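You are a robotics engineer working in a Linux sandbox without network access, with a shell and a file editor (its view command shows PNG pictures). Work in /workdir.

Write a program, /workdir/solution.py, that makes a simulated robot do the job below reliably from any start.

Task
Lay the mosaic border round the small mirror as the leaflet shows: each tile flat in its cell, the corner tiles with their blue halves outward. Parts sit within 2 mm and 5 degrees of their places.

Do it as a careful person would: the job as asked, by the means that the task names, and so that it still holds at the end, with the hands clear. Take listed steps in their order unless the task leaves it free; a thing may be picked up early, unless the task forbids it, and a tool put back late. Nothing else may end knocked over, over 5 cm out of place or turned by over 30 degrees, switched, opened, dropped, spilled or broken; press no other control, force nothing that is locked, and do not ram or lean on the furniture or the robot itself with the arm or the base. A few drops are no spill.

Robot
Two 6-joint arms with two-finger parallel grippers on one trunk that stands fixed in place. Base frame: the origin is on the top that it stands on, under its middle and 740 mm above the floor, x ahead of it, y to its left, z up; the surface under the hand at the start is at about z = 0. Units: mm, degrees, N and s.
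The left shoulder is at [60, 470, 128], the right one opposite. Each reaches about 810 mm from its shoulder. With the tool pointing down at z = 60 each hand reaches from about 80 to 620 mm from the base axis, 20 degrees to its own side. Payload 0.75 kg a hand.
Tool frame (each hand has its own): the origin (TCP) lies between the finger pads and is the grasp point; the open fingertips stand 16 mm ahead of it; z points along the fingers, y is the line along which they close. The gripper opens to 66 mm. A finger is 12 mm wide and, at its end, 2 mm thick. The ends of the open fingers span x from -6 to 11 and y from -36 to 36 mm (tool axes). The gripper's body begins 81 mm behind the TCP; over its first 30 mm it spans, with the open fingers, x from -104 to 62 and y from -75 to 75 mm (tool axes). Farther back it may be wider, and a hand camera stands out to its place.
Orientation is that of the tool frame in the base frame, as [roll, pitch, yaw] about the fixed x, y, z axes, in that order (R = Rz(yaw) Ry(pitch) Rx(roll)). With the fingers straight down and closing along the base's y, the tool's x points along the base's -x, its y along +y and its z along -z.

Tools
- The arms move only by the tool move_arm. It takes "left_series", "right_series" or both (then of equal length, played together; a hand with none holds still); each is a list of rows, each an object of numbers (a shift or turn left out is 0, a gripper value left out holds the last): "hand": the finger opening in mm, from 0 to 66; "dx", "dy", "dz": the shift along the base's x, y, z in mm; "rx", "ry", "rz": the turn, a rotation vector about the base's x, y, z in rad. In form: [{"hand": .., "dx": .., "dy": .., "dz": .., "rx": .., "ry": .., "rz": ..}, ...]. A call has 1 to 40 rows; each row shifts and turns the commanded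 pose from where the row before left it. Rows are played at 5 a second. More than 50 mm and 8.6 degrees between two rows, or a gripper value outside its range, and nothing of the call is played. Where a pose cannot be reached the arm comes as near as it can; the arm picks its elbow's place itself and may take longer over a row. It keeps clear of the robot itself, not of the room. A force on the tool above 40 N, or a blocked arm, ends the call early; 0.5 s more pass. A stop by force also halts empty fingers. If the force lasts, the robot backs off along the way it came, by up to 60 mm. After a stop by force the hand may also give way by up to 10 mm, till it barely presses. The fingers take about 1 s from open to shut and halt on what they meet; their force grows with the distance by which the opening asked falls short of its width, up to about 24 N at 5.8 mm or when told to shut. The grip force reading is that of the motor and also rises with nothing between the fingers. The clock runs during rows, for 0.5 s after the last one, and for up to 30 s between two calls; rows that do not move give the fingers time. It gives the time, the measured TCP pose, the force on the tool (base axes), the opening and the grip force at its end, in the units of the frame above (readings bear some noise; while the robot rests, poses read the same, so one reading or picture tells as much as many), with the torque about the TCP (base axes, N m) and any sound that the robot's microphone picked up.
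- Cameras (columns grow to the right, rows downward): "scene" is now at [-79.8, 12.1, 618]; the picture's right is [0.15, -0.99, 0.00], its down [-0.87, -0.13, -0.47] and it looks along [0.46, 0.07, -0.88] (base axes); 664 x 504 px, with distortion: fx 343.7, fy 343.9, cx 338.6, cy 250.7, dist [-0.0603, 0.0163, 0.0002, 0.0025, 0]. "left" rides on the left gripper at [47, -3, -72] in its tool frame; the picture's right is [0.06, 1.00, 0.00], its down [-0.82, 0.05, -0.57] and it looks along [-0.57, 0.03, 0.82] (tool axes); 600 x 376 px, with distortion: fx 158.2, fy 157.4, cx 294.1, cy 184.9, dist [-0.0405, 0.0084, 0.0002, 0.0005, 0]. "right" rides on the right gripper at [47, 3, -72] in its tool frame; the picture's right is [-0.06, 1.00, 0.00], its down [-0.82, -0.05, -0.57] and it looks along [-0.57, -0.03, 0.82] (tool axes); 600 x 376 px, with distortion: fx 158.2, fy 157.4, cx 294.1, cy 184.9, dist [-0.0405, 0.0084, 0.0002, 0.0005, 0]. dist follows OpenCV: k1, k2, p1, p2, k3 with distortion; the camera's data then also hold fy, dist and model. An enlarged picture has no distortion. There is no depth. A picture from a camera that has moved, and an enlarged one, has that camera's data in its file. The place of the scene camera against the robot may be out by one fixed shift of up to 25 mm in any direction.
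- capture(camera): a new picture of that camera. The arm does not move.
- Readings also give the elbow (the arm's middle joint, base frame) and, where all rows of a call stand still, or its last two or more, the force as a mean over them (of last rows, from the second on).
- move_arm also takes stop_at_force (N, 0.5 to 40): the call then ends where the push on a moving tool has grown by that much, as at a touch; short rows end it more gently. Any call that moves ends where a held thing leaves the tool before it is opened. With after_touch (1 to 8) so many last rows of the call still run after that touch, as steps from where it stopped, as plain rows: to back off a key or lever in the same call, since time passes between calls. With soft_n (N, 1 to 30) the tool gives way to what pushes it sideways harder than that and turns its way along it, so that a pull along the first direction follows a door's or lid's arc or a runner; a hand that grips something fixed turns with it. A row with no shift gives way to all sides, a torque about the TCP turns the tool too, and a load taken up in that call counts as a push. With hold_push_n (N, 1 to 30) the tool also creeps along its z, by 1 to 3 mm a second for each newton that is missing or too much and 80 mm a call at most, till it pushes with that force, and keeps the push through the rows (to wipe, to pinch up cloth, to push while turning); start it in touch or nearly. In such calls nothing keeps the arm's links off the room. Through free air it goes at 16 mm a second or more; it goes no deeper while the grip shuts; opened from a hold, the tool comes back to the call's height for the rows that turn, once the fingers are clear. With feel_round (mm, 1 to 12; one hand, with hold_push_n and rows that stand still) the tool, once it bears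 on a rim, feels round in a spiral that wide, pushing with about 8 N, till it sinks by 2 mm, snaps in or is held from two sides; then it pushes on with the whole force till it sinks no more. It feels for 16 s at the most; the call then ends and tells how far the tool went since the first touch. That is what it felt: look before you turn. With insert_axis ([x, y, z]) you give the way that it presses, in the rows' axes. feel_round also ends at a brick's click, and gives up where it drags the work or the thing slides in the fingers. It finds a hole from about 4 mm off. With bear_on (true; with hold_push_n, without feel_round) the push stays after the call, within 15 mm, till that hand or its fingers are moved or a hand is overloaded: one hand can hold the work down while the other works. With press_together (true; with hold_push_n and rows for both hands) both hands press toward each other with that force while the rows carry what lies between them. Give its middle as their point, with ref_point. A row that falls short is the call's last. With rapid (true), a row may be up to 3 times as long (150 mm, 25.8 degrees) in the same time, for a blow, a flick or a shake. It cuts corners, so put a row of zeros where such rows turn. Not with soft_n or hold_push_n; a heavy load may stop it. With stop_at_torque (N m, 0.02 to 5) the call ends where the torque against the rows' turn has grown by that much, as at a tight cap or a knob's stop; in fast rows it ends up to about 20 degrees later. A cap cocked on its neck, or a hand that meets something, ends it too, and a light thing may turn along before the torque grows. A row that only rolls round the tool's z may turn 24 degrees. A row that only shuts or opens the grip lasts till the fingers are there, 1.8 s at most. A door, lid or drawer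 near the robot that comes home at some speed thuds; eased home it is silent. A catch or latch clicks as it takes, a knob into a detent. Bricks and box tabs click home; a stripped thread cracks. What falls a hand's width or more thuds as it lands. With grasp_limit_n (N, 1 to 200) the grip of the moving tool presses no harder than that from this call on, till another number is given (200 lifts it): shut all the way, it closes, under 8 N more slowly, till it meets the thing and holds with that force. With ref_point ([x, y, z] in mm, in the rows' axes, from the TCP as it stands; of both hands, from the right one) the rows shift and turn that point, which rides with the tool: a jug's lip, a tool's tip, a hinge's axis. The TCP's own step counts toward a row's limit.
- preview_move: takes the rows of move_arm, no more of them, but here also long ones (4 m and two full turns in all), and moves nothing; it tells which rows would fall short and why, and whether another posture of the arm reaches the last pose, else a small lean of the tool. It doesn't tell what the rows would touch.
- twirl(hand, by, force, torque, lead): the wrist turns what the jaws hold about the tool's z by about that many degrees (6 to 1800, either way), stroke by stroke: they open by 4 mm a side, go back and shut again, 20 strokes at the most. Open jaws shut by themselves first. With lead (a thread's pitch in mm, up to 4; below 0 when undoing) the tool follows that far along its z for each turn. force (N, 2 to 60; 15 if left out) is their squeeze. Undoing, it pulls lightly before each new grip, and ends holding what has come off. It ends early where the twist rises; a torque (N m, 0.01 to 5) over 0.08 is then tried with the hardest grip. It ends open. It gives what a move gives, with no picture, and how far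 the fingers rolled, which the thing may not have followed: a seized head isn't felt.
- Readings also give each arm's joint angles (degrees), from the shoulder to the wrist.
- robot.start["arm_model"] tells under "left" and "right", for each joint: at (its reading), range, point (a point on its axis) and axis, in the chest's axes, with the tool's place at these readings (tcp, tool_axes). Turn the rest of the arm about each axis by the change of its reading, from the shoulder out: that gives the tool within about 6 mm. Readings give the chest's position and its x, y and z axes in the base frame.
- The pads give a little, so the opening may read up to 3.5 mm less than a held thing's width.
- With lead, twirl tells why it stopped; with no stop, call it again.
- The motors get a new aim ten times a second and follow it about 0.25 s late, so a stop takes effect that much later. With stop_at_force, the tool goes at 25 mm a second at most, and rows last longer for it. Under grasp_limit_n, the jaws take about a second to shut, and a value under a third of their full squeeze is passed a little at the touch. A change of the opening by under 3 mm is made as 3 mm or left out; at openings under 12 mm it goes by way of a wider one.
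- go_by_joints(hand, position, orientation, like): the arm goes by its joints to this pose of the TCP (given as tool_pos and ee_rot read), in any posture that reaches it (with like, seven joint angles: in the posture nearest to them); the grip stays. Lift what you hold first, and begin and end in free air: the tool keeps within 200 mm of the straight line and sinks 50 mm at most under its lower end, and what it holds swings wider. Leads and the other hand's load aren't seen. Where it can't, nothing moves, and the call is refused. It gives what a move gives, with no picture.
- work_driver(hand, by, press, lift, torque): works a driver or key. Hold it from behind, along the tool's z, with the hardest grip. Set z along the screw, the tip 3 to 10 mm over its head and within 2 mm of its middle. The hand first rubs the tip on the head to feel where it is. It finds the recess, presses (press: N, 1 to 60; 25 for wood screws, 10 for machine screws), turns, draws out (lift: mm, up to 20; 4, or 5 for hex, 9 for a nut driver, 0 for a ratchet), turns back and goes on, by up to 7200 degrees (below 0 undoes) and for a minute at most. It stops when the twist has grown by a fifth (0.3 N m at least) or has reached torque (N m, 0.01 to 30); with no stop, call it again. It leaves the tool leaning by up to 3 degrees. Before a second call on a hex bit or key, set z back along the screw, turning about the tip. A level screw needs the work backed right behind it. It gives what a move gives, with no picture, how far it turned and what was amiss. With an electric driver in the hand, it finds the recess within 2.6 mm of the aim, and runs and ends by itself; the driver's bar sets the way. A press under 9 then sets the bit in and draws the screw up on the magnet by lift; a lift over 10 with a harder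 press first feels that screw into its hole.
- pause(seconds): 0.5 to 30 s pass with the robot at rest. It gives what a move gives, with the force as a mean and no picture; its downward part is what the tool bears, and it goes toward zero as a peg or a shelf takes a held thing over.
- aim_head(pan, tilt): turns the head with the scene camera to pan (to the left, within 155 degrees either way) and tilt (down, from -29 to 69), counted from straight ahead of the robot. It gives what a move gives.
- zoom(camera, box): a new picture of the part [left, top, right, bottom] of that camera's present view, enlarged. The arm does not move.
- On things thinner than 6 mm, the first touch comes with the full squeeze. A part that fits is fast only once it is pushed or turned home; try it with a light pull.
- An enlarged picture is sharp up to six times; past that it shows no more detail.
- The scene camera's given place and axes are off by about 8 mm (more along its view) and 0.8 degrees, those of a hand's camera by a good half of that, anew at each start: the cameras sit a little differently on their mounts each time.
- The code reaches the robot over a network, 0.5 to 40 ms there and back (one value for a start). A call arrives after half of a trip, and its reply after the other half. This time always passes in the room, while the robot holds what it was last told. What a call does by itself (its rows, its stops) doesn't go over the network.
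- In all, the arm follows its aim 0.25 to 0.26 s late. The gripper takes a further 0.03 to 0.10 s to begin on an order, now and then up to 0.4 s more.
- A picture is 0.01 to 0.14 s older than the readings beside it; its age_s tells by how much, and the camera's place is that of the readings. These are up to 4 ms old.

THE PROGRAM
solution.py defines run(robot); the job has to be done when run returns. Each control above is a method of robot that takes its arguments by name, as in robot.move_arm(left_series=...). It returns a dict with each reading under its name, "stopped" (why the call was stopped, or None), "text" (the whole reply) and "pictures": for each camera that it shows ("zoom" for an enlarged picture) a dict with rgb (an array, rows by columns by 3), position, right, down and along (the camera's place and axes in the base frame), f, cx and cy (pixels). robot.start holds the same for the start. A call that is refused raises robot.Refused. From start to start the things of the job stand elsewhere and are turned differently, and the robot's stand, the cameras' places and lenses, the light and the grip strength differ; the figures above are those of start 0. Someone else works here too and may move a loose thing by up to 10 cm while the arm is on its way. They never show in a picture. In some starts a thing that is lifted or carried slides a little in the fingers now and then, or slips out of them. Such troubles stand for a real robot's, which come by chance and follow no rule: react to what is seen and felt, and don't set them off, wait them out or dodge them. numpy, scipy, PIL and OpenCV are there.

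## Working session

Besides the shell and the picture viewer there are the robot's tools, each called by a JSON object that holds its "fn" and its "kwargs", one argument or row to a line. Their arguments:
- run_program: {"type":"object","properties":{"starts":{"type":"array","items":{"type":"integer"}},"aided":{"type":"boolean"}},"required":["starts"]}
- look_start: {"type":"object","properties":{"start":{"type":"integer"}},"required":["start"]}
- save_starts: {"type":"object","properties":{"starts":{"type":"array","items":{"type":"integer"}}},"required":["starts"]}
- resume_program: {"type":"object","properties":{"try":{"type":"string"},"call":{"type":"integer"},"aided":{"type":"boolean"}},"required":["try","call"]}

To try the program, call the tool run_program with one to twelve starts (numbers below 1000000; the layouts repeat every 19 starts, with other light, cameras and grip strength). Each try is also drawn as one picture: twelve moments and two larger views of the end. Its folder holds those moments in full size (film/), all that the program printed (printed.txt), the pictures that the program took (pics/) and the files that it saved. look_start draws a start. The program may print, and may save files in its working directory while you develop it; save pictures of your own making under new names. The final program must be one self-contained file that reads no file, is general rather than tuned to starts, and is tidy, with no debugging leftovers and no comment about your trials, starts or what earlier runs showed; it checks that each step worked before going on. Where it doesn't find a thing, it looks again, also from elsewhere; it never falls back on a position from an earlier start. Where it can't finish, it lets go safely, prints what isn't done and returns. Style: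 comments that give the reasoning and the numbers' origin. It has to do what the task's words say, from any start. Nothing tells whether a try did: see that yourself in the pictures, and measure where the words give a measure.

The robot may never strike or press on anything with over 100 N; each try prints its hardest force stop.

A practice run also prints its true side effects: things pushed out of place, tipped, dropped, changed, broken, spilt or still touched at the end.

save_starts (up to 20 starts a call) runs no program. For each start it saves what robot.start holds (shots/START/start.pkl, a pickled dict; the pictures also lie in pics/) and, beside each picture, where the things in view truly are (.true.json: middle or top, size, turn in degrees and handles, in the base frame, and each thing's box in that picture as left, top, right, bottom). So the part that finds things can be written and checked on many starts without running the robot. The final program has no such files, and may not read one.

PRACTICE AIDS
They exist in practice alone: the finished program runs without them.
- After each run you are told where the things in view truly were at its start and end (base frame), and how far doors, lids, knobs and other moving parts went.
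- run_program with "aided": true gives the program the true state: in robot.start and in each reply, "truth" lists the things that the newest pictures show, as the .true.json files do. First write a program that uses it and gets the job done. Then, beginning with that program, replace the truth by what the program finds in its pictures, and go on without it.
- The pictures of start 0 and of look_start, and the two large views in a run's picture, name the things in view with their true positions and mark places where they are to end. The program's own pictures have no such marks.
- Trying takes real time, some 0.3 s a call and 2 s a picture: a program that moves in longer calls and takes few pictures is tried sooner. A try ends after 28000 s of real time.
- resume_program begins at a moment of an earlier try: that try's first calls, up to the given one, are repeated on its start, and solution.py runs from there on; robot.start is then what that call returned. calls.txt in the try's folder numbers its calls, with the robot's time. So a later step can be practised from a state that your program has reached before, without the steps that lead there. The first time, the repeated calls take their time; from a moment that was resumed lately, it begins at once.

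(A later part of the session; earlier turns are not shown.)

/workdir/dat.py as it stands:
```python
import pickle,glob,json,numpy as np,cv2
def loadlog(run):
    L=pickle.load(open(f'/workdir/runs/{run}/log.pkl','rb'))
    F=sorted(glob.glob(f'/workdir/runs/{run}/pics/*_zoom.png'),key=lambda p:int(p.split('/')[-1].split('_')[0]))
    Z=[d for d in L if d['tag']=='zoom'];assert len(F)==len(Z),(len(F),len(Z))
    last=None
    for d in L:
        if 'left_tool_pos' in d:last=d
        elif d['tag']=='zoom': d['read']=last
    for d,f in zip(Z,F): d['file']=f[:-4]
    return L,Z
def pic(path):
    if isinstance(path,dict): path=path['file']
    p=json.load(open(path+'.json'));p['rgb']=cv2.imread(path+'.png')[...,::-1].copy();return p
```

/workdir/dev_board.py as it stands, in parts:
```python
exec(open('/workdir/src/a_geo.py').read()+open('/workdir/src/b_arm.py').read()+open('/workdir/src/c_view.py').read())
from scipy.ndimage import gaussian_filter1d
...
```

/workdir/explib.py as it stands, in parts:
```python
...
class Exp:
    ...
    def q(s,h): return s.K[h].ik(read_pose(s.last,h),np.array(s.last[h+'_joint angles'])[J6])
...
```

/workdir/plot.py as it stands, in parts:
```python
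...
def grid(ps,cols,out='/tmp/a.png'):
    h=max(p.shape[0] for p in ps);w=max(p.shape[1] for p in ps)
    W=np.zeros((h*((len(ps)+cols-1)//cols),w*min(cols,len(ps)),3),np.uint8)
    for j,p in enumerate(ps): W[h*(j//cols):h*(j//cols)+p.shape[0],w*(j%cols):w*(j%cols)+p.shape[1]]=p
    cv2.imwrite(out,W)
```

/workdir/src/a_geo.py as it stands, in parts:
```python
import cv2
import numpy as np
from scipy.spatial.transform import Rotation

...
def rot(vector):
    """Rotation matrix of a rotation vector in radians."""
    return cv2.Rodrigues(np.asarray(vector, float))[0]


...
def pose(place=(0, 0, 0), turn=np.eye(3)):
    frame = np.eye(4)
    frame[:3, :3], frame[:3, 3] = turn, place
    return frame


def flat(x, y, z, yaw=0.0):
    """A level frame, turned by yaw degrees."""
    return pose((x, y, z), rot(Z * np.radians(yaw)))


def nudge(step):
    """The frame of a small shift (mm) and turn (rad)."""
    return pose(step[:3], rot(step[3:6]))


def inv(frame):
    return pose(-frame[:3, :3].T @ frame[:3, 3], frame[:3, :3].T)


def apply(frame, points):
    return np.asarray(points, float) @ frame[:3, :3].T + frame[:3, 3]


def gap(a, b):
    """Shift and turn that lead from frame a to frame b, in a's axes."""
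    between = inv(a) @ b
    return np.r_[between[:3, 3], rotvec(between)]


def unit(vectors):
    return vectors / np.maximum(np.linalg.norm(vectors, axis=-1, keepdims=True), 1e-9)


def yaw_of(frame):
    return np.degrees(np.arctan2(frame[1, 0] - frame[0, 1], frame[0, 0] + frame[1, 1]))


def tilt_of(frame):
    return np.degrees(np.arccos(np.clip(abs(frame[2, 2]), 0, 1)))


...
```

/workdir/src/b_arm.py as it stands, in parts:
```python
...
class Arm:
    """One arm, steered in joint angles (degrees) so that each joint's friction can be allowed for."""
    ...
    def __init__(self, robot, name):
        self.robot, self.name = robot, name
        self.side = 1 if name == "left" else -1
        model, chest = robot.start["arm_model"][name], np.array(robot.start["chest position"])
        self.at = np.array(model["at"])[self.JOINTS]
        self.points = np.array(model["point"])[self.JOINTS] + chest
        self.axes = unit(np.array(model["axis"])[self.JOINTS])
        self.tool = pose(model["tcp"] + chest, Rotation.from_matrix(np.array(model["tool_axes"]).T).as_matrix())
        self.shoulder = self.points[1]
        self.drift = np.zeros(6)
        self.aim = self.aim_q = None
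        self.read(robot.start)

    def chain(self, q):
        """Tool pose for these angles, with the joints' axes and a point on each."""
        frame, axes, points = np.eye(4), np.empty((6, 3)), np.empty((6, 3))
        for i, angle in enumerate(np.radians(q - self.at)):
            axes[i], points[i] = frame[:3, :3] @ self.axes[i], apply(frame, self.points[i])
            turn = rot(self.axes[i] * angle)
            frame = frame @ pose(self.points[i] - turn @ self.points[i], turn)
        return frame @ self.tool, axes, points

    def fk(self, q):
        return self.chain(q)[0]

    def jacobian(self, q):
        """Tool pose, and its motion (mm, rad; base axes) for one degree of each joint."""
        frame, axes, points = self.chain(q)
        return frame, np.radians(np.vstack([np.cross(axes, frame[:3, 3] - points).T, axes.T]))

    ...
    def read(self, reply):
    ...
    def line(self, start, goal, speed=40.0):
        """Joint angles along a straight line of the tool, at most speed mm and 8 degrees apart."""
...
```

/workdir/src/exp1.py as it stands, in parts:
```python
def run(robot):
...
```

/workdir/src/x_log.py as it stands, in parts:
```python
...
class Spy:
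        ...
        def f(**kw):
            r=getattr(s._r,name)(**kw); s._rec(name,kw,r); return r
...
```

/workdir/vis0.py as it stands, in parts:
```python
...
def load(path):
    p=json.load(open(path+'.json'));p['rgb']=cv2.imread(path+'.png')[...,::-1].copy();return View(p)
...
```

View /tmp/a.png

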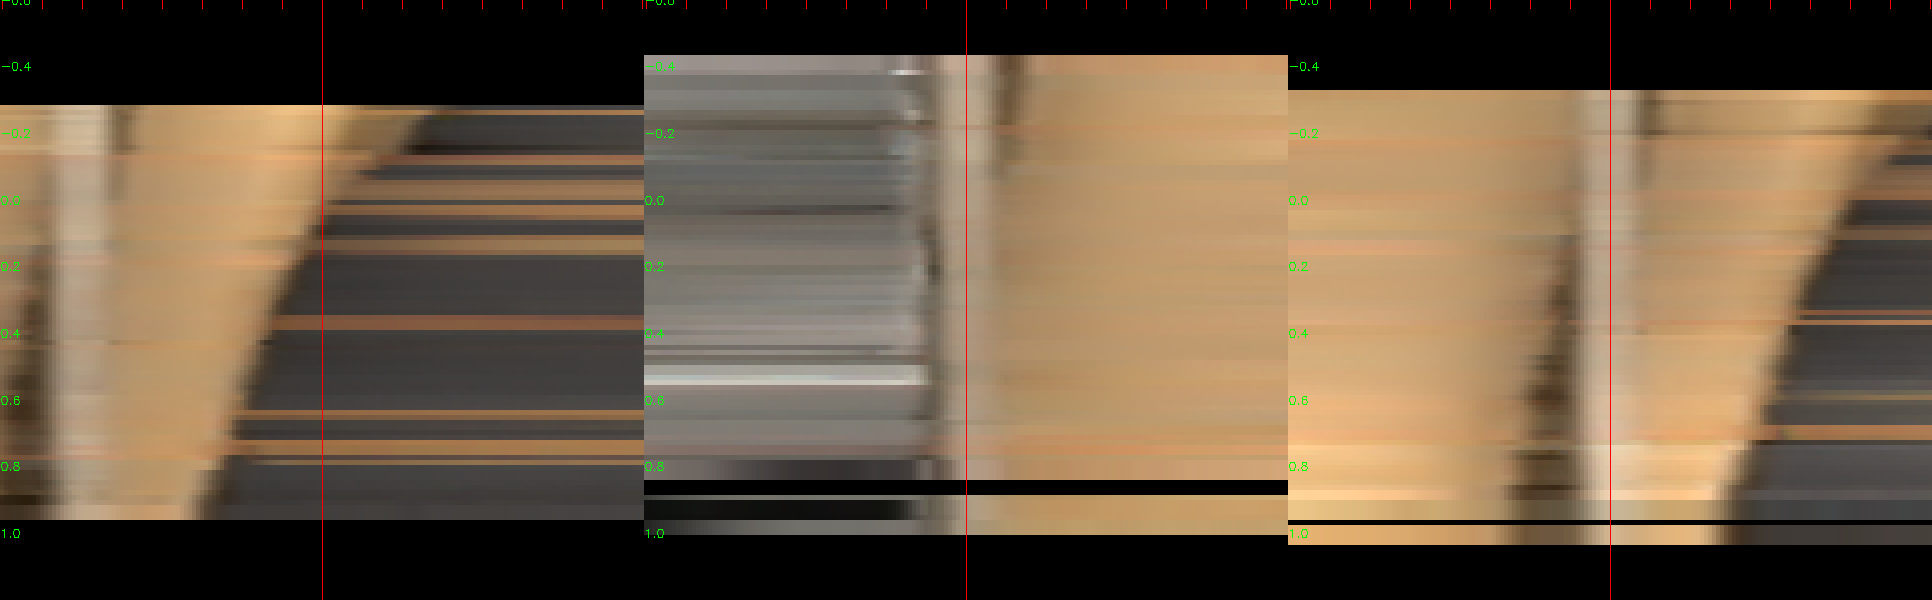

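```bash
cd /workdir; mkdir -p old; cp -r src old/src1; sed -i "s#/workdir/src/#/workdir/old/src1/#g" dev_board.py; mv an[1-5].py explib.py kin.py vis0.py old/; rm src/exp1.py
cat > src/c_view.py <<'E'


class View:
    """An enlarged hand-camera picture: a plain pinhole, white-balanced, with the arm's state at that time."""

    def __init__(self, picture, arm):
        self.rgb = np.asarray(picture["rgb"], np.float32) * arm.balance
        self.f, self.middle = picture["f"], np.array([picture["cx"], picture["cy"]]) + PIXEL_ORIGIN
        self.size = np.array(self.rgb.shape[1::-1])
        self.arm, self.q, self.opening = arm, arm.q, arm.opening
        self.camera = arm.tool(arm.q) @ arm.mount

    def pixels(self, points):
        """Pixels of points that are given in the camera's frame."""
        return self.f * points[..., :2] / np.maximum(points[..., 2:], 1e-3) + self.middle

    def sample(self, pixels):
        where = pixels.reshape(-1, pixels.shape[-2], 2).astype(np.float32)
        values = cv2.remap(self.rgb, where, None, cv2.INTER_LINEAR, borderMode=cv2.BORDER_REPLICATE)
        return values.reshape(pixels.shape[:-1] + (3,))

    def shows(self, points, fingers=True):
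        """Which points (camera frame) lie in the picture, and not in the two quadrants that the fingers fill."""
        pixels = self.pixels(points)
        good = ((pixels > 3) & (pixels < self.size - 4)).all(-1) & (points[..., 2] > 20)
        if fingers:
            eye, ray = self.arm.mount[:3, 3], points @ self.arm.mount[:3, :3].T
            level = eye + ray * (TIP[2] - eye[2]) / np.maximum(ray[..., 2:], 1e-3)
            good &= (level[..., 0] > TIP[0] + 1) | ((abs(level[..., 1]) < self.opening / 2 - 1) & (level[..., 0] > -60))
        return good

    def from_above(self, low, high, z, step):
        """The picture laid onto the level plane at z: colours, where they are valid, and their x, y, z."""
        x, y = np.meshgrid(np.arange(low[0], high[0], step), np.arange(low[1], high[1], step))
        places = np.dstack([x, y, np.full_like(x, z)])
        points = apply(inv(self.camera), places)
        return self.sample(self.pixels(points)), self.shows(points), places

    def across(self, frame, points, along, outward, offsets, spread):
        """Colour profiles across model edges (offsets in mm), each a mean over a short piece of the edge."""
        sideways = np.array([-spread, 0, spread])[:, None, None] * along[:, None, None]
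        places = points[:, None, None] + sideways + offsets[:, None] * outward[:, None, None]
        return self.sample(self.pixels(apply(frame, places))).mean(1)


PIXEL_ORIGIN = 0.0
TIP = np.array([5.0, 0.0, 16.0])


def peak(response, offsets):
    """Place and height of each row's highest value, between samples by a parabola."""
    rows, best = np.arange(len(response)), response.argmax(1)
    inner = np.clip(best, 1, response.shape[1] - 2)
    a, b, c = (response[rows, inner + k] for k in (-1, 0, 1))
    part = np.clip(0.5 * (a - c) / np.minimum(a - 2 * b + c, -1e-9), -1, 1)
    return offsets[inner] + part * (offsets[1] - offsets[0]), np.where(best == inner, b, 0)


def hidden(eye, points, boxes):
    """Which points are hidden from the eye by one of the tiles whose poses are given."""
    blocked = np.zeros(len(points), bool)
    for box in boxes:
        start = apply(inv(box), eye)
        ray = apply(inv(box), points) - start
        ray[abs(ray) < 1e-6] = 1e-6
        a, b = (TILE + 0.5 - start) / ray, (-TILE - 0.5 - start) / ray
        enter, leave = np.minimum(a, b).max(1), np.maximum(a, b).min(1)
        blocked |= (enter < leave) & (enter < 1 - 2.5 / np.linalg.norm(ray, axis=1))
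    return blocked


def fit_edges(frame, measure, reaches, expected, doubt):
    """Fit a thing's pose in the camera's frame to edges found ever nearer to the model's.

    measure(frame, reach) gives rows of: model point, edge direction, found point (in the thing's frame), error.
    A found point and the edge's direction span a plane with the camera; the model point should lie in it.
    doubt holds the standard errors (mm, degrees) of the expected pose.
    Returns the pose, its covariance, and the misfits (mm) of the last edges found.
    """
    firmness = 1 / (np.array(doubt) * np.radians([57.3] * 3 + [1] * 3)) ** 2
    for reach in reaches:
        rows = measure(frame, reach)
        points, error = rows[:, :3], rows[:, 9]
        planes = unit(np.cross(apply(frame, rows[:, 6:9]), rows[:, 3:6] @ frame[:3, :3].T))
        for turn in range(1, 7):
            misfit, normal = (apply(frame, points) * planes).sum(1), planes @ frame[:3, :3]
            pull = np.c_[normal, np.cross(points, normal)]
            weight = 1 / (error * (1 + (misfit / np.maximum(2.5 * error, 0.7 * reach / turn ** 1.5)) ** 2)) ** 2
            spread = np.linalg.inv(pull.T @ (pull * weight[:, None]) + np.diag(firmness))
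            frame = frame @ nudge(spread @ (firmness * gap(frame, expected) - pull.T @ (weight * misfit)))
    return frame, spread, (apply(frame, points) * planes).sum(1)
E
cat > src/d_tile.py <<'E'


TILE = np.array([14.0, 14.0, 5.5])  # half sizes; a corner tile's blue half lies towards +x +y
CORNERS = TILE * np.array(list(product((-1, 1), repeat=3)))
BEVEL = 0.8


def colour_masks(rgb):
    """Teal, blue, yellow and colourless pixels, by the logarithms of red and blue against green."""
    red, green, blue = np.log(np.moveaxis(rgb, -1, 0) + 4)
    u, w, lit = red - green, blue - green, rgb.max(-1) > 38
    return {"teal": lit & (u < -0.2) & (w < 0.08) & (w > -0.4),
            "blue": lit & (w > 0.2) & (u < 0.15),
            "yellow": lit & (w < -0.42) & (u < -0.4 * w),
            "white": (abs(u - 0.02) < 0.13) & (w > -0.2) & (w <= 0.2)}


def blobs(view, low, high, z, step):
    """Patches of tile colour and tile size, seen on the plane at z: their kind and outline."""
    rgb, valid, places = view.from_above(low, high, z, step)
    rgb = cv2.GaussianBlur(rgb, (0, 0), 0.7)
    masks = colour_masks(rgb)
    wide = np.ones((int(48 / step) | 1,) * 2, np.uint8)
    ground = cv2.morphologyEx(cv2.GaussianBlur(rgb[..., 2], (0, 0), 2 / step), cv2.MORPH_OPEN, wide)
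    masks["white"] &= (rgb[..., 2] > 1.35 * ground + 8) & (rgb[..., 2] > 80)
    small = np.ones((max(int(2.4 / step), 2) | 1,) * 2, np.uint8)
    edge = cv2.dilate((~valid).astype(np.uint8), np.ones((3, 3), np.uint8), borderValue=1) > 0
    found = []
    for kind in ("teal", "yellow", "blue"):
        mask = masks[kind] | masks["white"] if kind == "blue" else masks[kind]
        mask = cv2.morphologyEx((mask & valid).astype(np.uint8), cv2.MORPH_CLOSE, np.ones((3, 3), np.uint8))
        count, labels, stats, _ = cv2.connectedComponentsWithStats(cv2.morphologyEx(mask, cv2.MORPH_OPEN, small))
        for label in range(1, count):
            if not 250 < stats[label, 4] * step ** 2 < 1900:
                continue
            part = labels == label
            outline = cv2.convexHull(places[part][:, :2].astype(np.float32))[:, 0]
            if not edge[part].any() and max(cv2.minAreaRect(outline)[1]) < 54:
                share = masks["blue"][part].mean()
                name = kind if kind != "blue" else "blue" if share > 0.8 else "white" if share < 0.12 else "corner"
                found.append((name, outline.astype(float)))
    return found


def poses_for(view, outline, z, starts, free):
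    """Move tile poses till their shadows from the camera on the plane at z match an outline.

    Outlines are compared by their extent in 24 directions. free scales the six ways in which a pose may move.
    """
    eye, angles = view.camera[:3, 3], np.arange(24) * np.pi / 12
    ways = np.c_[np.cos(angles), np.sin(angles)]
    wanted = ((outline - eye[:2]) @ ways.T).max(0)
    turns, places = np.array([s[:3, :3] for s in starts]), np.array([s[:3, 3] for s in starts])
    for _ in range(12):
        arms = np.einsum("nij,kj->nki", turns, CORNERS - 0.3 * np.sign(CORNERS))
        corners = arms + places[:, None] - eye
        scale = (z - eye[2]) / corners[..., 2]
        extent = scale[..., None] * (corners[..., :2] @ ways.T)
        pick = np.arange(len(starts))[:, None], extent.argmax(1)
        misfit = wanted - extent.max(1)
        pull = np.dstack([scale[pick][..., None] * ways, -extent.max(1) / corners[pick][..., 2]])
        pull = np.dstack([pull, np.cross(arms[pick], pull) / 14]) * free
        step = np.linalg.solve(pull.transpose(0, 2, 1) @ pull + 0.05 * np.eye(6),
                               np.einsum("nkj,nk->nj", pull, misfit)[..., None])[..., 0] * free
        places = places + step[:, :3]
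        turns = Rotation.from_rotvec(np.clip(step[:, 3:] / 14, -0.3, 0.3)).as_matrix() @ turns
    errors = np.sqrt((misfit ** 2).mean(1))
    return [(errors[n], upright(pose(places[n], turns[n]))) for n in errors.argsort()]


def upright(frame):
    """The same tile with its upper face as +z: a half turn about the diagonal keeps the blue half in place."""
    return frame if frame[2, 2] >= 0 else frame @ pose(turn=rot(np.pi * unit(X + Y)))


def quarter(count):
    return flat(0, 0, 0, 90 * count)


def tile_edges(eye, kind):
    """Points on the edges of a tile that an eye (tile frame) sees: place, direction, outward, weight."""
    radius, rows = 0.0 if kind == "corner" else BEVEL, []
    facing = (abs(eye) - TILE) / np.linalg.norm(eye)
    for axis, j, k in ((0, 1, 2), (1, 0, 2), (2, 0, 1)):
        along, steps = np.eye(3)[axis], np.arange(-10.5, 11, 3) if axis < 2 else np.array([-1.7, 1.7])
        for sign_j, sign_k in product((-1, 1), repeat=2):
            # A face counts as seen if it looks 0.8 mm wide or more.
            seen = [s * eye[a] > 0 and 2 * TILE[b] * facing[a] > 0.8 for a, b, s in ((j, k, sign_j), (k, j, sign_k))]
            if any(seen):
                slant = sign_j * np.eye(3)[j] + sign_k * np.eye(3)[k]
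                core = slant * (TILE - radius)
                outward = unit(np.cross(core - eye, along))
                outward *= np.sign(outward @ slant + 1e-9)
                place = core + radius * (unit(slant) if all(seen) else outward)
                weight = 0.35 if all(seen) and radius else 1.0 if axis < 2 and sign_k * eye[2] > 0 else 0.5
                rows += [np.r_[place + s * along, along, outward, weight] for s in steps]
    if kind == "corner" and facing[2] > 0.2:
        rows += [np.r_[s, -s, TILE[2] * np.sign(eye[2]), unit(X - Y), unit(X + Y), 1.0] for s in np.arange(-10, 11, 4)]
    return np.array(rows)


def steps_found(view, frame, edges, reach):
    """Where the colour changes most across each edge (mm outward), and how much for its brightness."""
    pixel = np.linalg.norm(apply(frame, edges[:, :3]), axis=1).mean() / view.f
    step = max(0.4 * pixel, reach / 25)
    offsets = np.arange(-int(reach / step) - 6, int(reach / step) + 7) * step
    colours = view.across(frame, edges[:, :3], edges[:, 3:6], edges[:, 6:9], offsets, 1.0)
    change = np.linalg.norm(gaussian_filter1d(colours, 2, axis=1, order=1), axis=2)[:, 5:-5] * 5
    change /= np.linalg.norm(colours, axis=2).mean(1, keepdims=True) + 60
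    place, height = peak(change * (1 - 0.3 * (offsets[5:-5] / reach) ** 2), offsets[5:-5])
    return place, height, pixel


def fit_tile(view, frame, kind, reaches, doubt, expected=None, others=()):
    """Refine a tile's pose (base frame) on its edges. Also gives how well the picture bears them out, 0 to 1."""
    eye, support = view.camera[:3, 3], []

    def measure(seen, reach):
        world = view.camera @ seen
        edges = tile_edges(inv(seen)[:3, 3], kind)
        edges = edges[view.shows(apply(seen, edges[:, :3]), False) & ~hidden(eye, apply(world, edges[:, :3]), others)]
        if len(edges) < 8:
            support[:] = [0.0, 0.0]
            return np.zeros((0, 10))
        place, height, pixel = steps_found(view, seen, edges, reach)
        good = np.clip(height / 0.1, 0, 1) * np.exp(-0.5 * (place / (0.15 + 0.4 * pixel)) ** 2)
        support[:] = [np.average(good, weights=edges[:, 9]), ((good - 0.3) * np.maximum(edges[:, 9], 0.5)).sum()]
        error = np.hypot(0.05, 0.25 * pixel) / edges[:, 9] * np.maximum(1, 0.12 / (height + 1e-6))
        return np.c_[edges[:, :6], edges[:, :3] + place[:, None] * edges[:, 6:9], error][height > 0.02]

    back = inv(view.camera)
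    seen = fit_edges(back @ frame, measure, reaches, back @ (frame if expected is None else expected), doubt)[0]
    measure(seen, reaches[-1])
    return view.camera @ seen, *support


def read_face(view, frame):
    """The kind of a tile by the colours of its upper face, its pose with the blue half set right, and how sure."""
    spots = np.array([(x, y, TILE[2]) for x in np.arange(-10.5, 11, 3) for y in np.arange(-10.5, 11, 3)])
    masks = colour_masks(view.sample(view.pixels(apply(inv(view.camera) @ frame, spots))[None])[0])
    options = [(masks[kind].mean(), kind, frame) for kind in masks]
    for count in range(4):
        side = spots @ quarter(count)[:3, :3] @ (X + Y)
        options.append(((masks["blue"][side > 2].mean() + masks["white"][side < -2].mean()) / 2, "corner",
                        frame @ quarter(count)))
    sure, kind, frame = max(options, key=lambda option: option[0])
    return kind, frame, sure


def see_tile(view, outline, z):
    """The pose and kind of the tile behind an outline: lying flat if its edges bear that out, else any way."""
    centre, eye = np.r_[(outline.max(0) + outline.min(0)) / 2, z], view.camera[:3, 3]
    level = [flat(*centre, yaw) for yaw in (0, 30, 60)]
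    leaning = [pose(centre, rot(np.radians(tilt) * flat(0, 0, 0, way)[:3, 0]) @ start[:3, :3])
               for tilt in (25, 65) for way in range(0, 360, 60) for start in level]
    guesses = [(poses_for(view, outline, z, level, np.array([1, 1, 1, 0, 0, 1]))[0][1], 0.7)]
    for error, frame in poses_for(view, outline, z, leaning, np.ones(6)):
        if len(guesses) < 7 and all(frame[:3, 2] @ other[:3, 2] < 0.99 for other, _ in guesses):
            guesses.append((frame, 15))
    results = []
    for frame, slack in guesses:
        kind, frame, _ = read_face(view, frame)
        frame, borne, score = fit_tile(view, frame, kind, (2.5, 1.5, 0.8), (5, 5, 8, slack, slack, 15))
        kind, frame, sure = read_face(view, frame)
        results.append((score + 10 * sure + (2 if slack < 1 else 0), borne, sure, kind, frame))
    return sorted(results, key=lambda result: -result[0])
E
cat > src/e_board.py <<'E'


PITCH, RIB, BOARD, BOARD_Z = 31.0, 2.0, np.array([99.0, 83.5]), 24.0
RING = [(i, j) for i in range(6) for j in range(5) if i in (0, 5) or j in (0, 4)]


def seat(cell):
    """Where a tile lies in a cell, in the board's frame, whose z = 0 is the top of the ribs."""
    return flat((cell[0] - 2.5) * PITCH, (cell[1] - 2) * PITCH, TILE[2] - RIB)


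def rib_points():
    """Points on the ribs that have wood on both sides, with the direction along and across the rib."""
    rows = []
    for (i, j), (di, dj) in product(RING, ((1, 0), (-1, 0), (0, 1), (0, -1))):
        if not (0 <= i + di < 6 and 0 <= j + dj < 5) or ((i + di, j + dj) in RING and di + dj > 0):
            outward = np.array([di, dj, 0.0])
            middle, along = seat((i, j))[:3, 3] * (1, 1, 0) + outward * PITCH / 2, np.cross(Z, outward)
            rows += [np.r_[middle + s * along, along, outward] for s in (-10, -5, 0, 5, 10)]
    return np.array(rows)


def rim_points(eye):
    """Points on the board's outline as an eye sees it; the board is 12 mm thick, its edges rounded by 1.5 mm."""
    rows, radius = [], 1.5
    for outward, half, length in ((X, *BOARD), (-X, *BOARD), (Y, *BOARD[::-1]), (-Y, *BOARD[::-1])):
        along, over = np.cross(Z, outward), eye @ outward < half
        core = outward * (half - radius) - Z * (RIB + (radius if over else 12 - radius))
        normal = unit(np.cross(core - eye, along))
        normal *= np.sign(normal @ outward)
        rows += [np.r_[core + radius * normal + s * along, along, normal, 1 if over else 0.3]
                 for s in np.arange(8 - length, length - 7, 7)]
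    return np.array(rows)


RIBS = rib_points()


def ribs_found(view, frame, ribs, reach):
    """A rib is 1.5 mm wide and paler than the wood beside it, whatever shade lies on them: more blue for its red."""
    step, side = 0.15, 12
    offsets = np.arange(-int(reach / step) - 22, int(reach / step) + 23) * step
    colours = view.across(frame, ribs[:, :3], ribs[:, 3:6], ribs[:, 6:9], offsets, 1.7)
    warm = colours[..., :2].mean(2) + 1
    usual = np.median(colours[..., 2] / warm, axis=1, keepdims=True)
    pale = gaussian_filter1d((colours[..., 2] - usual * warm) / np.median(warm, axis=1, keepdims=True), 3, axis=1)
    before, on, after = pale[:, :-2 * side], pale[:, side:-side], pale[:, 2 * side:]
    plain = (abs(before) < 0.09) & (abs(after) < 0.09) & (abs(offsets[side:-side]) <= reach)
    place, height = peak(np.where(maximum_filter1d(plain, 5, axis=1), on - (before + after) / 2, 0), offsets[side:-side])
    return place, (height > 0.03) & (height < 0.3) & (abs(usual[:, 0] - 0.62) < 0.22)


def rim_found(view, frame, rim, reach):
    """At the outline, wood gives way to the dark mat or to the shade on the table."""
    step = 0.15
    offsets = np.arange(-int(reach / step) - 8, int(reach / step) + 9) * step
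    colours = view.across(frame, rim[:, :3], rim[:, 3:6], rim[:, 6:9], offsets, 2.0)
    fall = -gaussian_filter1d(colours[..., 0], 2, axis=1, order=1) * 5 / (colours[..., 0].max(1, keepdims=True) + 20)
    inner = np.roll(colours, 7, axis=1)
    wood = (inner[..., 0] > 1.2 * inner[..., 2]) & (inner[..., 2] > 0.3 * inner[..., 0])
    place, height = peak(np.where(wood, fall, 0)[:, 7:-7], offsets[7:-7])
    return place, height > 0.1


def fit_board(view, board, reaches, doubt, laid=(), held=()):
    """Refine the board's pose (base frame) on its ribs, its outline and the tiles laid (kind, pose on the board).

    Returns the pose, its covariance, and how many edge points agree with it of how many that should be seen.
    """
    tried = [0]

    def measure(seen, reach):
        eye = inv(seen)[:3, 3]
        boxes = [frame for _, frame in laid] + [inv(view.camera @ seen) @ frame for frame in held]
        tops = [np.zeros((0, 10))]
        for kind, frame in laid if reach < 2 else ():
            edges = tile_edges(apply(inv(frame), eye), kind)[::3]
            edges = edges[edges[:, 9] == 1]
            tops.append(np.c_[apply(frame, edges[:, :3]), edges[:, 3:6] @ frame[:3, :3].T,
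                              edges[:, 6:9] @ frame[:3, :3].T, edges[:, 9]])
        rows, tried[0] = [np.zeros((0, 10))], 0
        for feature, edges in (("rib", RIBS), ("rim", rim_points(eye)), ("top", np.vstack(tops))):
            keep = view.shows(apply(seen, edges[:, :3]))
            for shift in (-1.8, 1.8) if feature == "rib" else (0,):
                keep &= ~hidden(eye, edges[:, :3] + shift * edges[:, 6:9], boxes)
            edges = edges[keep]
            if len(edges) == 0:
                continue
            pixel = apply(seen, edges[:, :3])[:, 2] / view.f
            if feature == "rib":
                (place, good), error = ribs_found(view, seen, edges, reach), np.hypot(0.05, 0.2 * pixel)
            elif feature == "rim":
                (place, good), error = rim_found(view, seen, edges, reach), np.hypot(0.2, 0.3 * pixel) / edges[:, 9]
            else:
                place, height, _ = steps_found(view, seen, edges, reach)
                good, error = height > 0.06, np.hypot(0.4, 0.3 * pixel)
            rows.append(np.c_[edges[:, :6], edges[:, :3] + place[:, None] * edges[:, 6:9], error][good])
            tried[0] += len(edges)
        return np.vstack(rows)

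    seen = inv(view.camera) @ board
    seen, spread, misfit = fit_edges(seen, measure, reaches, seen, doubt)
    return view.camera @ seen, spread, int((abs(misfit) < 0.5).sum()), tried[0]


def spot_board(view):
    """Likely poses of the board, best first: a coloured ring round a colourless mirror, mostly on the grey mat."""
    step = 3.0
    rgb, valid, places = view.from_above((0, -360), (630, 360), BOARD_Z, step)
    coloured = (np.clip((np.ptp(rgb, axis=2) / (rgb.max(2) + 30) - 0.1) / 0.15, 0, 1) - 0.5) * valid
    x, y = np.meshgrid(*[np.arange(-48, 49) * step] * 2)
    found = []
    for yaw in range(-90, 90, 4):
        local = abs(np.dstack([x, y]) @ flat(0, 0, 0, yaw)[:2, :2])
        out = (local - BOARD).max(2)
        ring, mirror, around = (out < 0) & (out > -37), (out <= -37) & (out > -62), (out >= 0) & (out < 14)
        stencil = ring / ring.sum() - 0.7 * mirror / mirror.sum() - 0.5 * around / around.sum()
        score = cv2.filter2D(coloured.astype(np.float32), -1, stencil.astype(np.float32), borderType=cv2.BORDER_CONSTANT)
        best = np.unravel_index(score.argmax(), score.shape)
        found.append((score[best], flat(*places[best], yaw)))
    return [frame for score, frame in sorted(found, key=lambda option: -option[0])[:3]]
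E
python3 - <<'E'
import re
s=open('/workdir/src/a_geo.py').read()
s=s.replace("import cv2\nimport numpy as np\nfrom scipy.spatial","from itertools import product\n\nimport cv2\nimport numpy as np\nfrom scipy.ndimage import gaussian_filter1d, maximum_filter1d\nfrom scipy.optimize import least_squares\nfrom scipy.spatial")
open('/workdir/src/a_geo.py','w').write(s)
s=open('/workdir/src/b_arm.py').read()
s=s.replace("self.tool = pose(","self.home = pose(").replace("return frame @ self.tool, axes","return frame @ self.home, axes")
s=s.replace("""        self.read(robot.start)
""","""        self.read(robot.start)
        picture = robot.start["pictures"][name]
        axes = Rotation.from_matrix(np.array([picture["right"], picture["down"], picture["along"]]).T).as_matrix()
        self.given_mount = self.mount = inv(self.pose) @ pose(picture["position"], axes)
        self.errors, self.balance = np.zeros(8), np.ones(3, np.float32)
""")
s=s.replace("""    def jacobian(self, q):""","""    def bent(self, q):
        \"\"\"How far the joints truly stand from their readings: a fixed part, and a sag of shoulder and elbow.\"\"\"
        upper, fore = np.radians([q[1], q[1] + q[2]])
        sag = [0, (np.sin(upper) + np.sin(fore)) / 2 - 0.8, np.sin(fore) - 0.9, 0, 0, 0]
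        return self.errors[:6] + sag * self.errors[[6, 6, 7, 7, 7, 7]]

    def tool(self, q):
        \"\"\"The true pose of the tool at these readings.\"\"\"
        return self.fk(q + self.bent(q))

    def jacobian(self, q):""")
open('/workdir/src/b_arm.py','w').write(s)
E
cat > lib.py <<'E'
import glob as _g
exec(''.join(open(f).read() for f in sorted(_g.glob('/workdir/src/[a-w]_*.py'))))
from dat import *
from plot import panel,grid
np.set_printoptions(precision=2,suppress=True,linewidth=220)
class Rb:
    def __init__(s,run):
        s.L,s.Z=loadlog(run);s.start=dict(s.L[0])
        n=int(run.split('start')[1].split('_')[0])
        s.start.setdefault('pictures',None)
        s.start['pictures']=s.L[0].get('cams') or pickle.load(open(f'/workdir/shots/{n}/start.pkl','rb'))['pictures']
def view(d,arm):
    arm.read(d['read']);return View(pic(d),arm)
def draw(v,frame,kind,im,col=(0,0,255),s=1):
    T=inv(v.camera)@frame;e=tile_edges(inv(T)[:3,3],kind)
    for a,b in zip(v.pixels(apply(T,e[:,:3]-e[:,3:6]*.6)),v.pixels(apply(T,e[:,:3]+e[:,3:6]*.6))):
        cv2.line(im,tuple(int(x) for x in ((a+.5)*s-.5)*16),tuple(int(x) for x in ((b+.5)*s-.5)*16),col,1,cv2.LINE_AA,4)
def bgr(v,s=1): return cv2.resize(v.rgb.clip(0,255).astype(np.uint8)[...,::-1].copy(),None,fx=s,fy=s,interpolation=cv2.INTER_CUBIC)
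E
cat > t1.py <<'E'
from lib import *
import time
out=[]
for s in (0,18,3,10,15,12):
    rb=Rb(f'008_start{s}');B=[t for d in rb.L for t in d.get('truth') or [] if 'board' in t['name']][0]
    for h in('left','right'):
        a=Arm(rb,h);row=[]
        D=[d for d in rb.Z if d['hand']==h and d['kind']=='survey' and d['box'][0]==130];px=[]
        for d in D:
            rgb,valid,_=view(d,a).from_above((250,-220),(420,220),10,3);px.append(rgb[valid])
        px=np.concatenate(px);m=px.max(1);sel=(m<np.percentile(m,55))&(m>np.percentile(m,10));a.balance=(60/np.median(px[sel],0)).astype(np.float32)
        for d in rb.Z:
            if d['hand']!=h or d['kind'] not in('board','survey') or d['box'][0]==0:continue
            v=view(d,a);t0=time.time()
            R=[fit_board(v,b,(12,8,5,3,1.5,1),(15,15,15,5,5,5)) for b in spot_board(v)]
            b,cov,n,m=max(R,key=lambda r:r[2])
            row.append('%s %d/%d %.0f'%(d['kind'][0],n,m,np.linalg.norm(b[:2,3]-B['centre'][:2])))
            out.append(dict(s=s,h=h,d=d,T=inv(v.camera)@b,cov=cov,n=n,m=m,B=B,bal=a.balance))
        print(s,h,' | '.join(row),'%.2f'%(time.time()-t0))
pickle.dump(out,open('/tmp/bf2.pkl','wb'))
E
python3 t1.py
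```

```text
0 left s 115/117 30 | s 155/205 16 | s 194/291 17 | b 263/273 9 | b 133/142 6 | b 118/118 1 | b 48/122 120 | b 156/172 5 | b 113/113 9 | b 187/198 11 | b 106/116 9 | b 45/251 145 | b 64/64 4 0.20
0 right s 121/121 11 | s 174/188 15 | s 193/278 11 | b 256/267 6 | b 136/136 7 | b 123/125 7 | b 49/108 121 | b 147/163 6 | b 82/82 11 | b 166/181 15 | b 85/97 5 | b 44/229 143 | b 58/58 7 0.21
18 left s 3/298 300 | s 163/212 21 | s 149/214 20 | b 251/274 13 | b 131/134 5 | b 109/109 12 | b 29/119 148 | b 151/164 16 | b 110/118 16 | b 206/223 9 | b 99/118 7 | b 107/116 8 | b 62/62 6 0.21
18 right s 0/298 334 | s 128/191 21 | s 124/205 18 | b 237/261 13 | b 139/148 11 | b 133/139 11 | b 27/72 148 | b 174/190 11 | b 89/91 9 | b 187/216 8 | b 97/99 10 | b 147/160 13 | b 69/73 10 0.21
3 left s 227/275 7 | s 138/214 5 | s 160/298 5 | b 261/271 4 | b 122/128 3 | b 122/125 5 | b 108/109 9 | b 189/189 9 | b 79/80 10 | b 176/182 5 | b 96/99 1 | b 105/125 5 | b 83/83 4 0.23
3 right s 180/209 21 | s 102/145 19 | s 133/230 19 | b 118/135 7 | b 139/139 9 | b 107/110 8 | b 171/171 12 | b 83/84 7 | b 171/175 5 | b 24/140 60 | b 145/158 10 | b 100/100 6 0.23
10 left s 7/298 324 | s 195/248 5 | s 190/242 5 | b 255/281 10 | b 122/134 18 | b 133/133 9 | b 98/99 6 | b 170/189 6 | b 88/92 11 | b 218/228 16 | b 103/106 17 | b 130/131 18 | b 66/68 16 0.19
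10 right s 44/275 144 | s 256/295 21 | s 193/263 22 | b 229/250 15 | b 117/136 11 | b 145/151 13 | b 114/115 16 | b 184/195 19 | b 74/80 18 | b 200/215 12 | b 85/93 28 | b 164/173 14 | b 59/62 10 0.20
15 left s 154/188 22 | s 114/200 30 | s 162/288 18 | b 247/252 9 | b 117/131 12 | b 110/110 9 | b 34/111 131 | b 170/183 9 | b 88/88 6 | b 199/214 12 | b 99/99 27 | b 127/144 19 | b 79/79 9 0.21
15 right s 105/127 14 | s 135/158 19 | s 222/261 20 | b 229/231 17 | b 110/110 17 | b 100/100 15 | b 41/98 141 | b 153/158 10 | b 68/68 1 | b 171/179 14 | b 88/100 39 | b 9/158 208 | b 21/51 129 0.20
12 left s 160/193 18 | s 152/232 17 | s 191/298 11 | b 224/230 5 | b 142/142 2 | b 137/140 5 | b 45/125 129 | b 159/163 15 | b 84/87 16 | b 184/192 10 | b 106/109 3 | b 110/124 7 | b 64/64 5 0.20
12 right s 47/246 137 | s 144/156 7 | s 209/267 4 | b 137/137 9 | b 136/136 8 | b 53/126 120 | b 173/173 5 | b 96/96 9 | b 233/240 12 | b 87/87 9 | b 141/141 9 | b 63/63 10 0.21
```

```bash
cd /workdir; cat > src/f_calib.py <<'E'


def balance_for(views):
    """Colour gains that make the mat a grey of 60: it fills the darker half of the ground before the robot."""
    rgb = np.concatenate([colours[valid] for colours, valid, _ in
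                          (view.from_above((250, -220), (420, 220), 10, 3) for view in views)])
    light = rgb.max(1)
    return (60 / np.median(rgb[(light > np.percentile(light, 10)) & (light < np.percentile(light, 55))], 0)).astype(np.float32)


def fingertips(view):
    """Rays (x, y at depth 1) to the near inner corners of the two dark fingertips, seen against something bright."""
    light = cv2.GaussianBlur(cv2.resize(view.rgb.max(2), None, fx=2, fy=2), (0, 0), 1.5)
    finger = np.median(light[-80:, np.r_[:80, -80:0]])
    count, labels = cv2.connectedComponents((light < (finger + np.percentile(light, 75)) / 2).astype(np.uint8))
    rays = []
    for column, inward in ((0, 1), (-1, -1)):
        rows, columns = np.nonzero(labels == labels[-150, column])
        reach = inward * columns - rows
        tip = reach >= reach.max() - 1
        rays.append((np.array([columns[tip].mean(), rows[tip].mean()]) / 2 - 0.25 - view.middle) / view.f)
    return np.array(rays)


def tip_misfit(mount, tips, slack):
    """How far (mm) the fingertips seen lie from where they should, for a camera at this place on the tool."""
    rows = []
    for opening, rays in tips:
        points = apply(inv(mount), [TIP + side * Y * (opening + slack) / 2 for side in (-1, 1)])
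        rows.append(points[:, :2] - rays * points[:, 2:])
    return np.ravel(rows)


def calibrate(arms, board, sightings, tips):
    """Find each arm's joint errors and camera mount, and the board's pose, from pictures of the board.

    A sighting is (arm, joint readings, board in the camera's frame, its covariance).
    Returns the board's pose and each sighting's misfit in standard errors.
    """
    degree = np.radians(1)
    usual = np.r_[[2, 1.5, 1.5, 3, 3, 3, 0.7, 0.7], [5] * 3, [0.5 * degree] * 3, 0.7]
    whiten = []
    for _, _, seen, spread in sightings:
        turn = seen[:3, :3]
        carry = np.block([[turn, np.cross(seen[:3, 3], turn, axis=0)], [0 * turn, turn]])
        whiten.append(np.linalg.inv(np.linalg.cholesky(
            4 * carry @ spread @ carry.T + np.diag([0.35] * 3 + [0.1 * degree] * 3) ** 2)))
    level = flat(*board[:2, 3], BOARD_Z, yaw_of(board))

    def misfits(x):
        rows, place = [], level @ nudge(x[:6] * np.r_[50, 50, 2, 2 * degree, 2 * degree, 20 * degree])
        for arm, part in zip(arms, x[6:].reshape(len(arms), -1) * usual):
            arm.errors, arm.mount = part[:8], arm.given_mount @ nudge(part[8:14])
            rows.append(tip_misfit(arm.mount, tips.get(arm.name, ()), part[14]) / 0.2)
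        for (arm, q, seen, _), scale in zip(sightings, whiten):
            rows.append(scale @ gap(np.eye(4), inv(arm.tool(q) @ arm.mount) @ place @ inv(seen)))
        return place, rows

    x = least_squares(lambda x: np.concatenate([x, *misfits(x)[1]]), np.zeros(6 + 15 * len(arms)), xtol=1e-3).x
    board, rows = misfits(x)
    return board, [np.sqrt(np.mean(row ** 2)) for row in rows[len(arms):]]
E
cat > t2.py <<'E'
from lib import *
import time
O=pickle.load(open('/tmp/bf2.pkl','rb'));CAL={}
for s in (0,18,3,10,15,12):
    rb=Rb(f'008_start{s}');arms={h:Arm(rb,h) for h in('left','right')}
    G=[o for o in O if o['s']==s and o['n']>0.7*o['m'] and o['n']>50]
    S=[(arms[o['h']],o['d']['q'],o['T'],o['cov']) for o in G]
    B=G[0]['B'];a=arms[G[0]['h']];t0=time.time()
    b,e=calibrate(list(arms.values()),a.tool(S[0][1])@a.mount@S[0][2],S,{})
    print(s,'%.1fs'%(time.time()-t0),b[:3,3],'%.1f %.1f'%(yaw_of(b),tilt_of(b)),B['centre'],B['yaw'],B['tilt'],np.array(e))
    for h,a in arms.items():
        print('   ',a.errors,a.mount[:3,3]);CAL[s,h]=(a.errors,a.mount,[o['bal'] for o in G if o['h']==h][0])
pickle.dump(CAL,open('/tmp/cal.pkl','wb'))
E
python3 t2.py
cat > t3.py <<'E'
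from lib import *
import time
CAL=pickle.load(open('/tmp/cal.pkl','rb'));ims=[]
for s in (0,18,3,10,15,12):
    rb=Rb(f'008_start{s}')
    for h in('left','right'):
        a=Arm(rb,h);a.errors,a.mount,a.balance=CAL[s,h]
        for d in rb.Z:
            if d['hand']!=h or d['kind']!='tile':continue
            v=view(d,a);t=d['tile'];c=np.array(t['centre']);t0=time.time()
            Bs=blobs(v,c[:2]-55,c[:2]+55,17,0.4)
            Bs=[b for b in Bs if np.linalg.norm(b[1].mean(0)-c[:2])<18]
            im=bgr(v);p=v.pixels(apply(inv(v.camera),c)).astype(int)
            if not Bs: txt='none';bad=True;print(s,h,d['n'],'none',t['name'])
            else:
                k,o=max(Bs,key=lambda b:cv2.contourArea(b[1].astype(np.float32)));R=see_tile(v,o,17);sc,borne,sure,kind,f=R[0]
                draw(v,f,kind,im)
                for q in v.pixels(apply(inv(v.camera),np.c_[o,np.full(len(o),17)])):cv2.circle(im,tuple(int(x+.5) for x in q),1,(0,255,0),-1)
                bad=abs(tilt_of(f)-t['tilt'])>4 or kind not in t['name'] or abs(f[2,3]-c[2])>2.5 or borne<.6
                txt='%s t%.0f/%d b%.2f'%(kind,tilt_of(f),t['tilt'],borne)
                if bad or t['tilt']: print(s,h,d['n'],k,txt,'sure %.2f'%sure,f[:3,3]-c,'%.2fs'%(time.time()-t0),[('%.0f:%.0f'%(tilt_of(r[4]),r[0])) for r in R],'BAD' if bad else '')
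            if bad or t['tilt']:
                im=cv2.copyMakeBorder(im,110,110,110,110,0)[p[1]:p[1]+220,p[0]:p[0]+220].copy();cv2.putText(im,f"{s}{h[0]}{d['n']} "+txt,(2,12),0,.42,(0,255,255));ims.append(im)
grid(ims,9)
E
python3 t3.py
```

```text
0 2.2s [244.99 103.28   1.86] 1.9 11.6 [290.0, 13.0, 17.0] -2.0 0 [285.9   44.11  41.37  32.33  40.95  34.82  36.8   35.04  28.84  30.33  17.34  10.52  12.06   5.81   8.49   4.34   9.26   5.12  14.88   7.61]
    [  5.3   -3.43  23.05 -10.61  -5.51  16.41  20.94  -2.83] [  49.69   -3.33 -122.99]
    [  5.86  -2.53 -11.14   1.91   3.13   3.67  -8.73  -2.14] [46.56 10.2  45.32]
18 0.7s [197.33  25.63  22.64] 10.8 4.3 [197.0, 24.0, 16.0] -170.0 4 [1.18 0.83 0.58 0.77 0.63 0.65 0.34 0.82 0.71 0.67 0.72 0.28 0.57 0.71 0.86 0.52 0.7  1.15 0.58]
    [ 0.55  0.87 -1.2  -3.68  2.   -1.52 -0.79  0.3 ] [ 52.36  -0.52 -79.29]
    [ 1.27  0.77 -0.68 -1.95 -1.65  1.95 -0.62 -0.09] [ 45.18   5.   -75.44]
3 0.8s [340.45  58.44  25.72] -90.1 0.8 [335.0, 58.0, 17.0] -90.0 0 [1.95 0.61 0.27 0.59 0.62 1.08 0.61 0.58 1.03 1.04 0.73 0.75 0.93 0.27 0.61 0.55 1.17 0.41 0.43 0.57 0.21]
    [-0.65 -0.98  0.2   1.19 -0.58  0.1   0.48  0.14] [ 42.85  -0.45 -65.53]
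    [-1.35 -0.84 -0.15  3.41  0.    0.54  0.1   0.11] [ 45.27   5.22 -71.46]
10 2.5s [214.76 -14.81  18.61] 8.8 3.6 [216.0, -14.0, 17.0] -172.0 0 [  5.5    5.83   1.86   2.93   3.32   2.16   1.74   1.68   1.61   2.79   2.14   3.07  26.59  26.87  30.73  33.04  32.16  30.81  30.1   27.37  35.22 320.47  32.53  31.56]
    [ 1.19 -3.65  1.87 -1.94 -2.41 -3.9   0.42 -0.16] [ 55.55  -3.01 -47.77]
    [ 1.27  5.03  4.28 -1.52 -9.07 -4.03 -2.11  7.37] [  37.83   -3.7  -131.92]
15 1.6s [255.16 -13.72  27.31] -17.1 9.4 [292.0, 19.0, 17.0] -20.0 0 [ 43.27  40.77  40.75  40.23  38.99  36.85  42.09 325.47  38.4   40.41  32.3   28.82  26.53  39.62  50.03  46.69  45.3   42.12  43.58 311.6 ]
    [  3.95  12.74   0.3    4.18  -9.02  -7.36 -10.9   12.65] [  47.87    2.21 -200.51]
    [ -5.81 -11.06   7.24   9.16   4.92   2.1    9.88  -0.93] [32.71  2.72  0.1 ]
12 0.7s [273.68  62.01  23.94] 0.5 0.3 [275.0, 62.0, 17.0] -180.0 0 [1.5  0.62 0.39 0.59 0.92 0.32 0.43 0.9  0.86 0.54 1.19 1.32 0.4  0.63 0.66 0.38 0.41 1.13 0.49 0.62]
    [-1.58  0.05 -0.05  3.3   1.74 -1.58  0.16 -0.  ] [ 44.11 -12.57 -73.27]
    [ 1.1  -0.8   0.52 -1.79 -0.96 -0.99  0.1   0.26] [ 53.73  -0.3  -72.69]
0 left 53 none two-colour corner tile
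0 left 55 none two-colour corner tileTraceback (most recent call last):
  File "/workdir/t3.py", line 23, in <module>
    im=cv2.copyMakeBorder(im,110,110,110,110,0)[p[1]:p[1]+220,p[0]:p[0]+220].copy();cv2.putText(im,f"{s}{h[0]}{d['n']} "+txt,(2,12),0,.42,(0,255,255));ims.append(im)
                                                                                    ~~~~~~~~~~~^^^^^^^^^^^^^^^^^^^^^^^^^^^^^^^^^^^^^^^^^^^^^^^^^^^^^^^
cv2.error: OpenCV(4.12.0) :-1: error: (-5:Bad argument) in function 'putText'
> Overload resolution failed:
>  - Layout of the output array img is incompatible with cv::Mat
>  - Expected Ptr<cv::UMat> for argument 'img'
```

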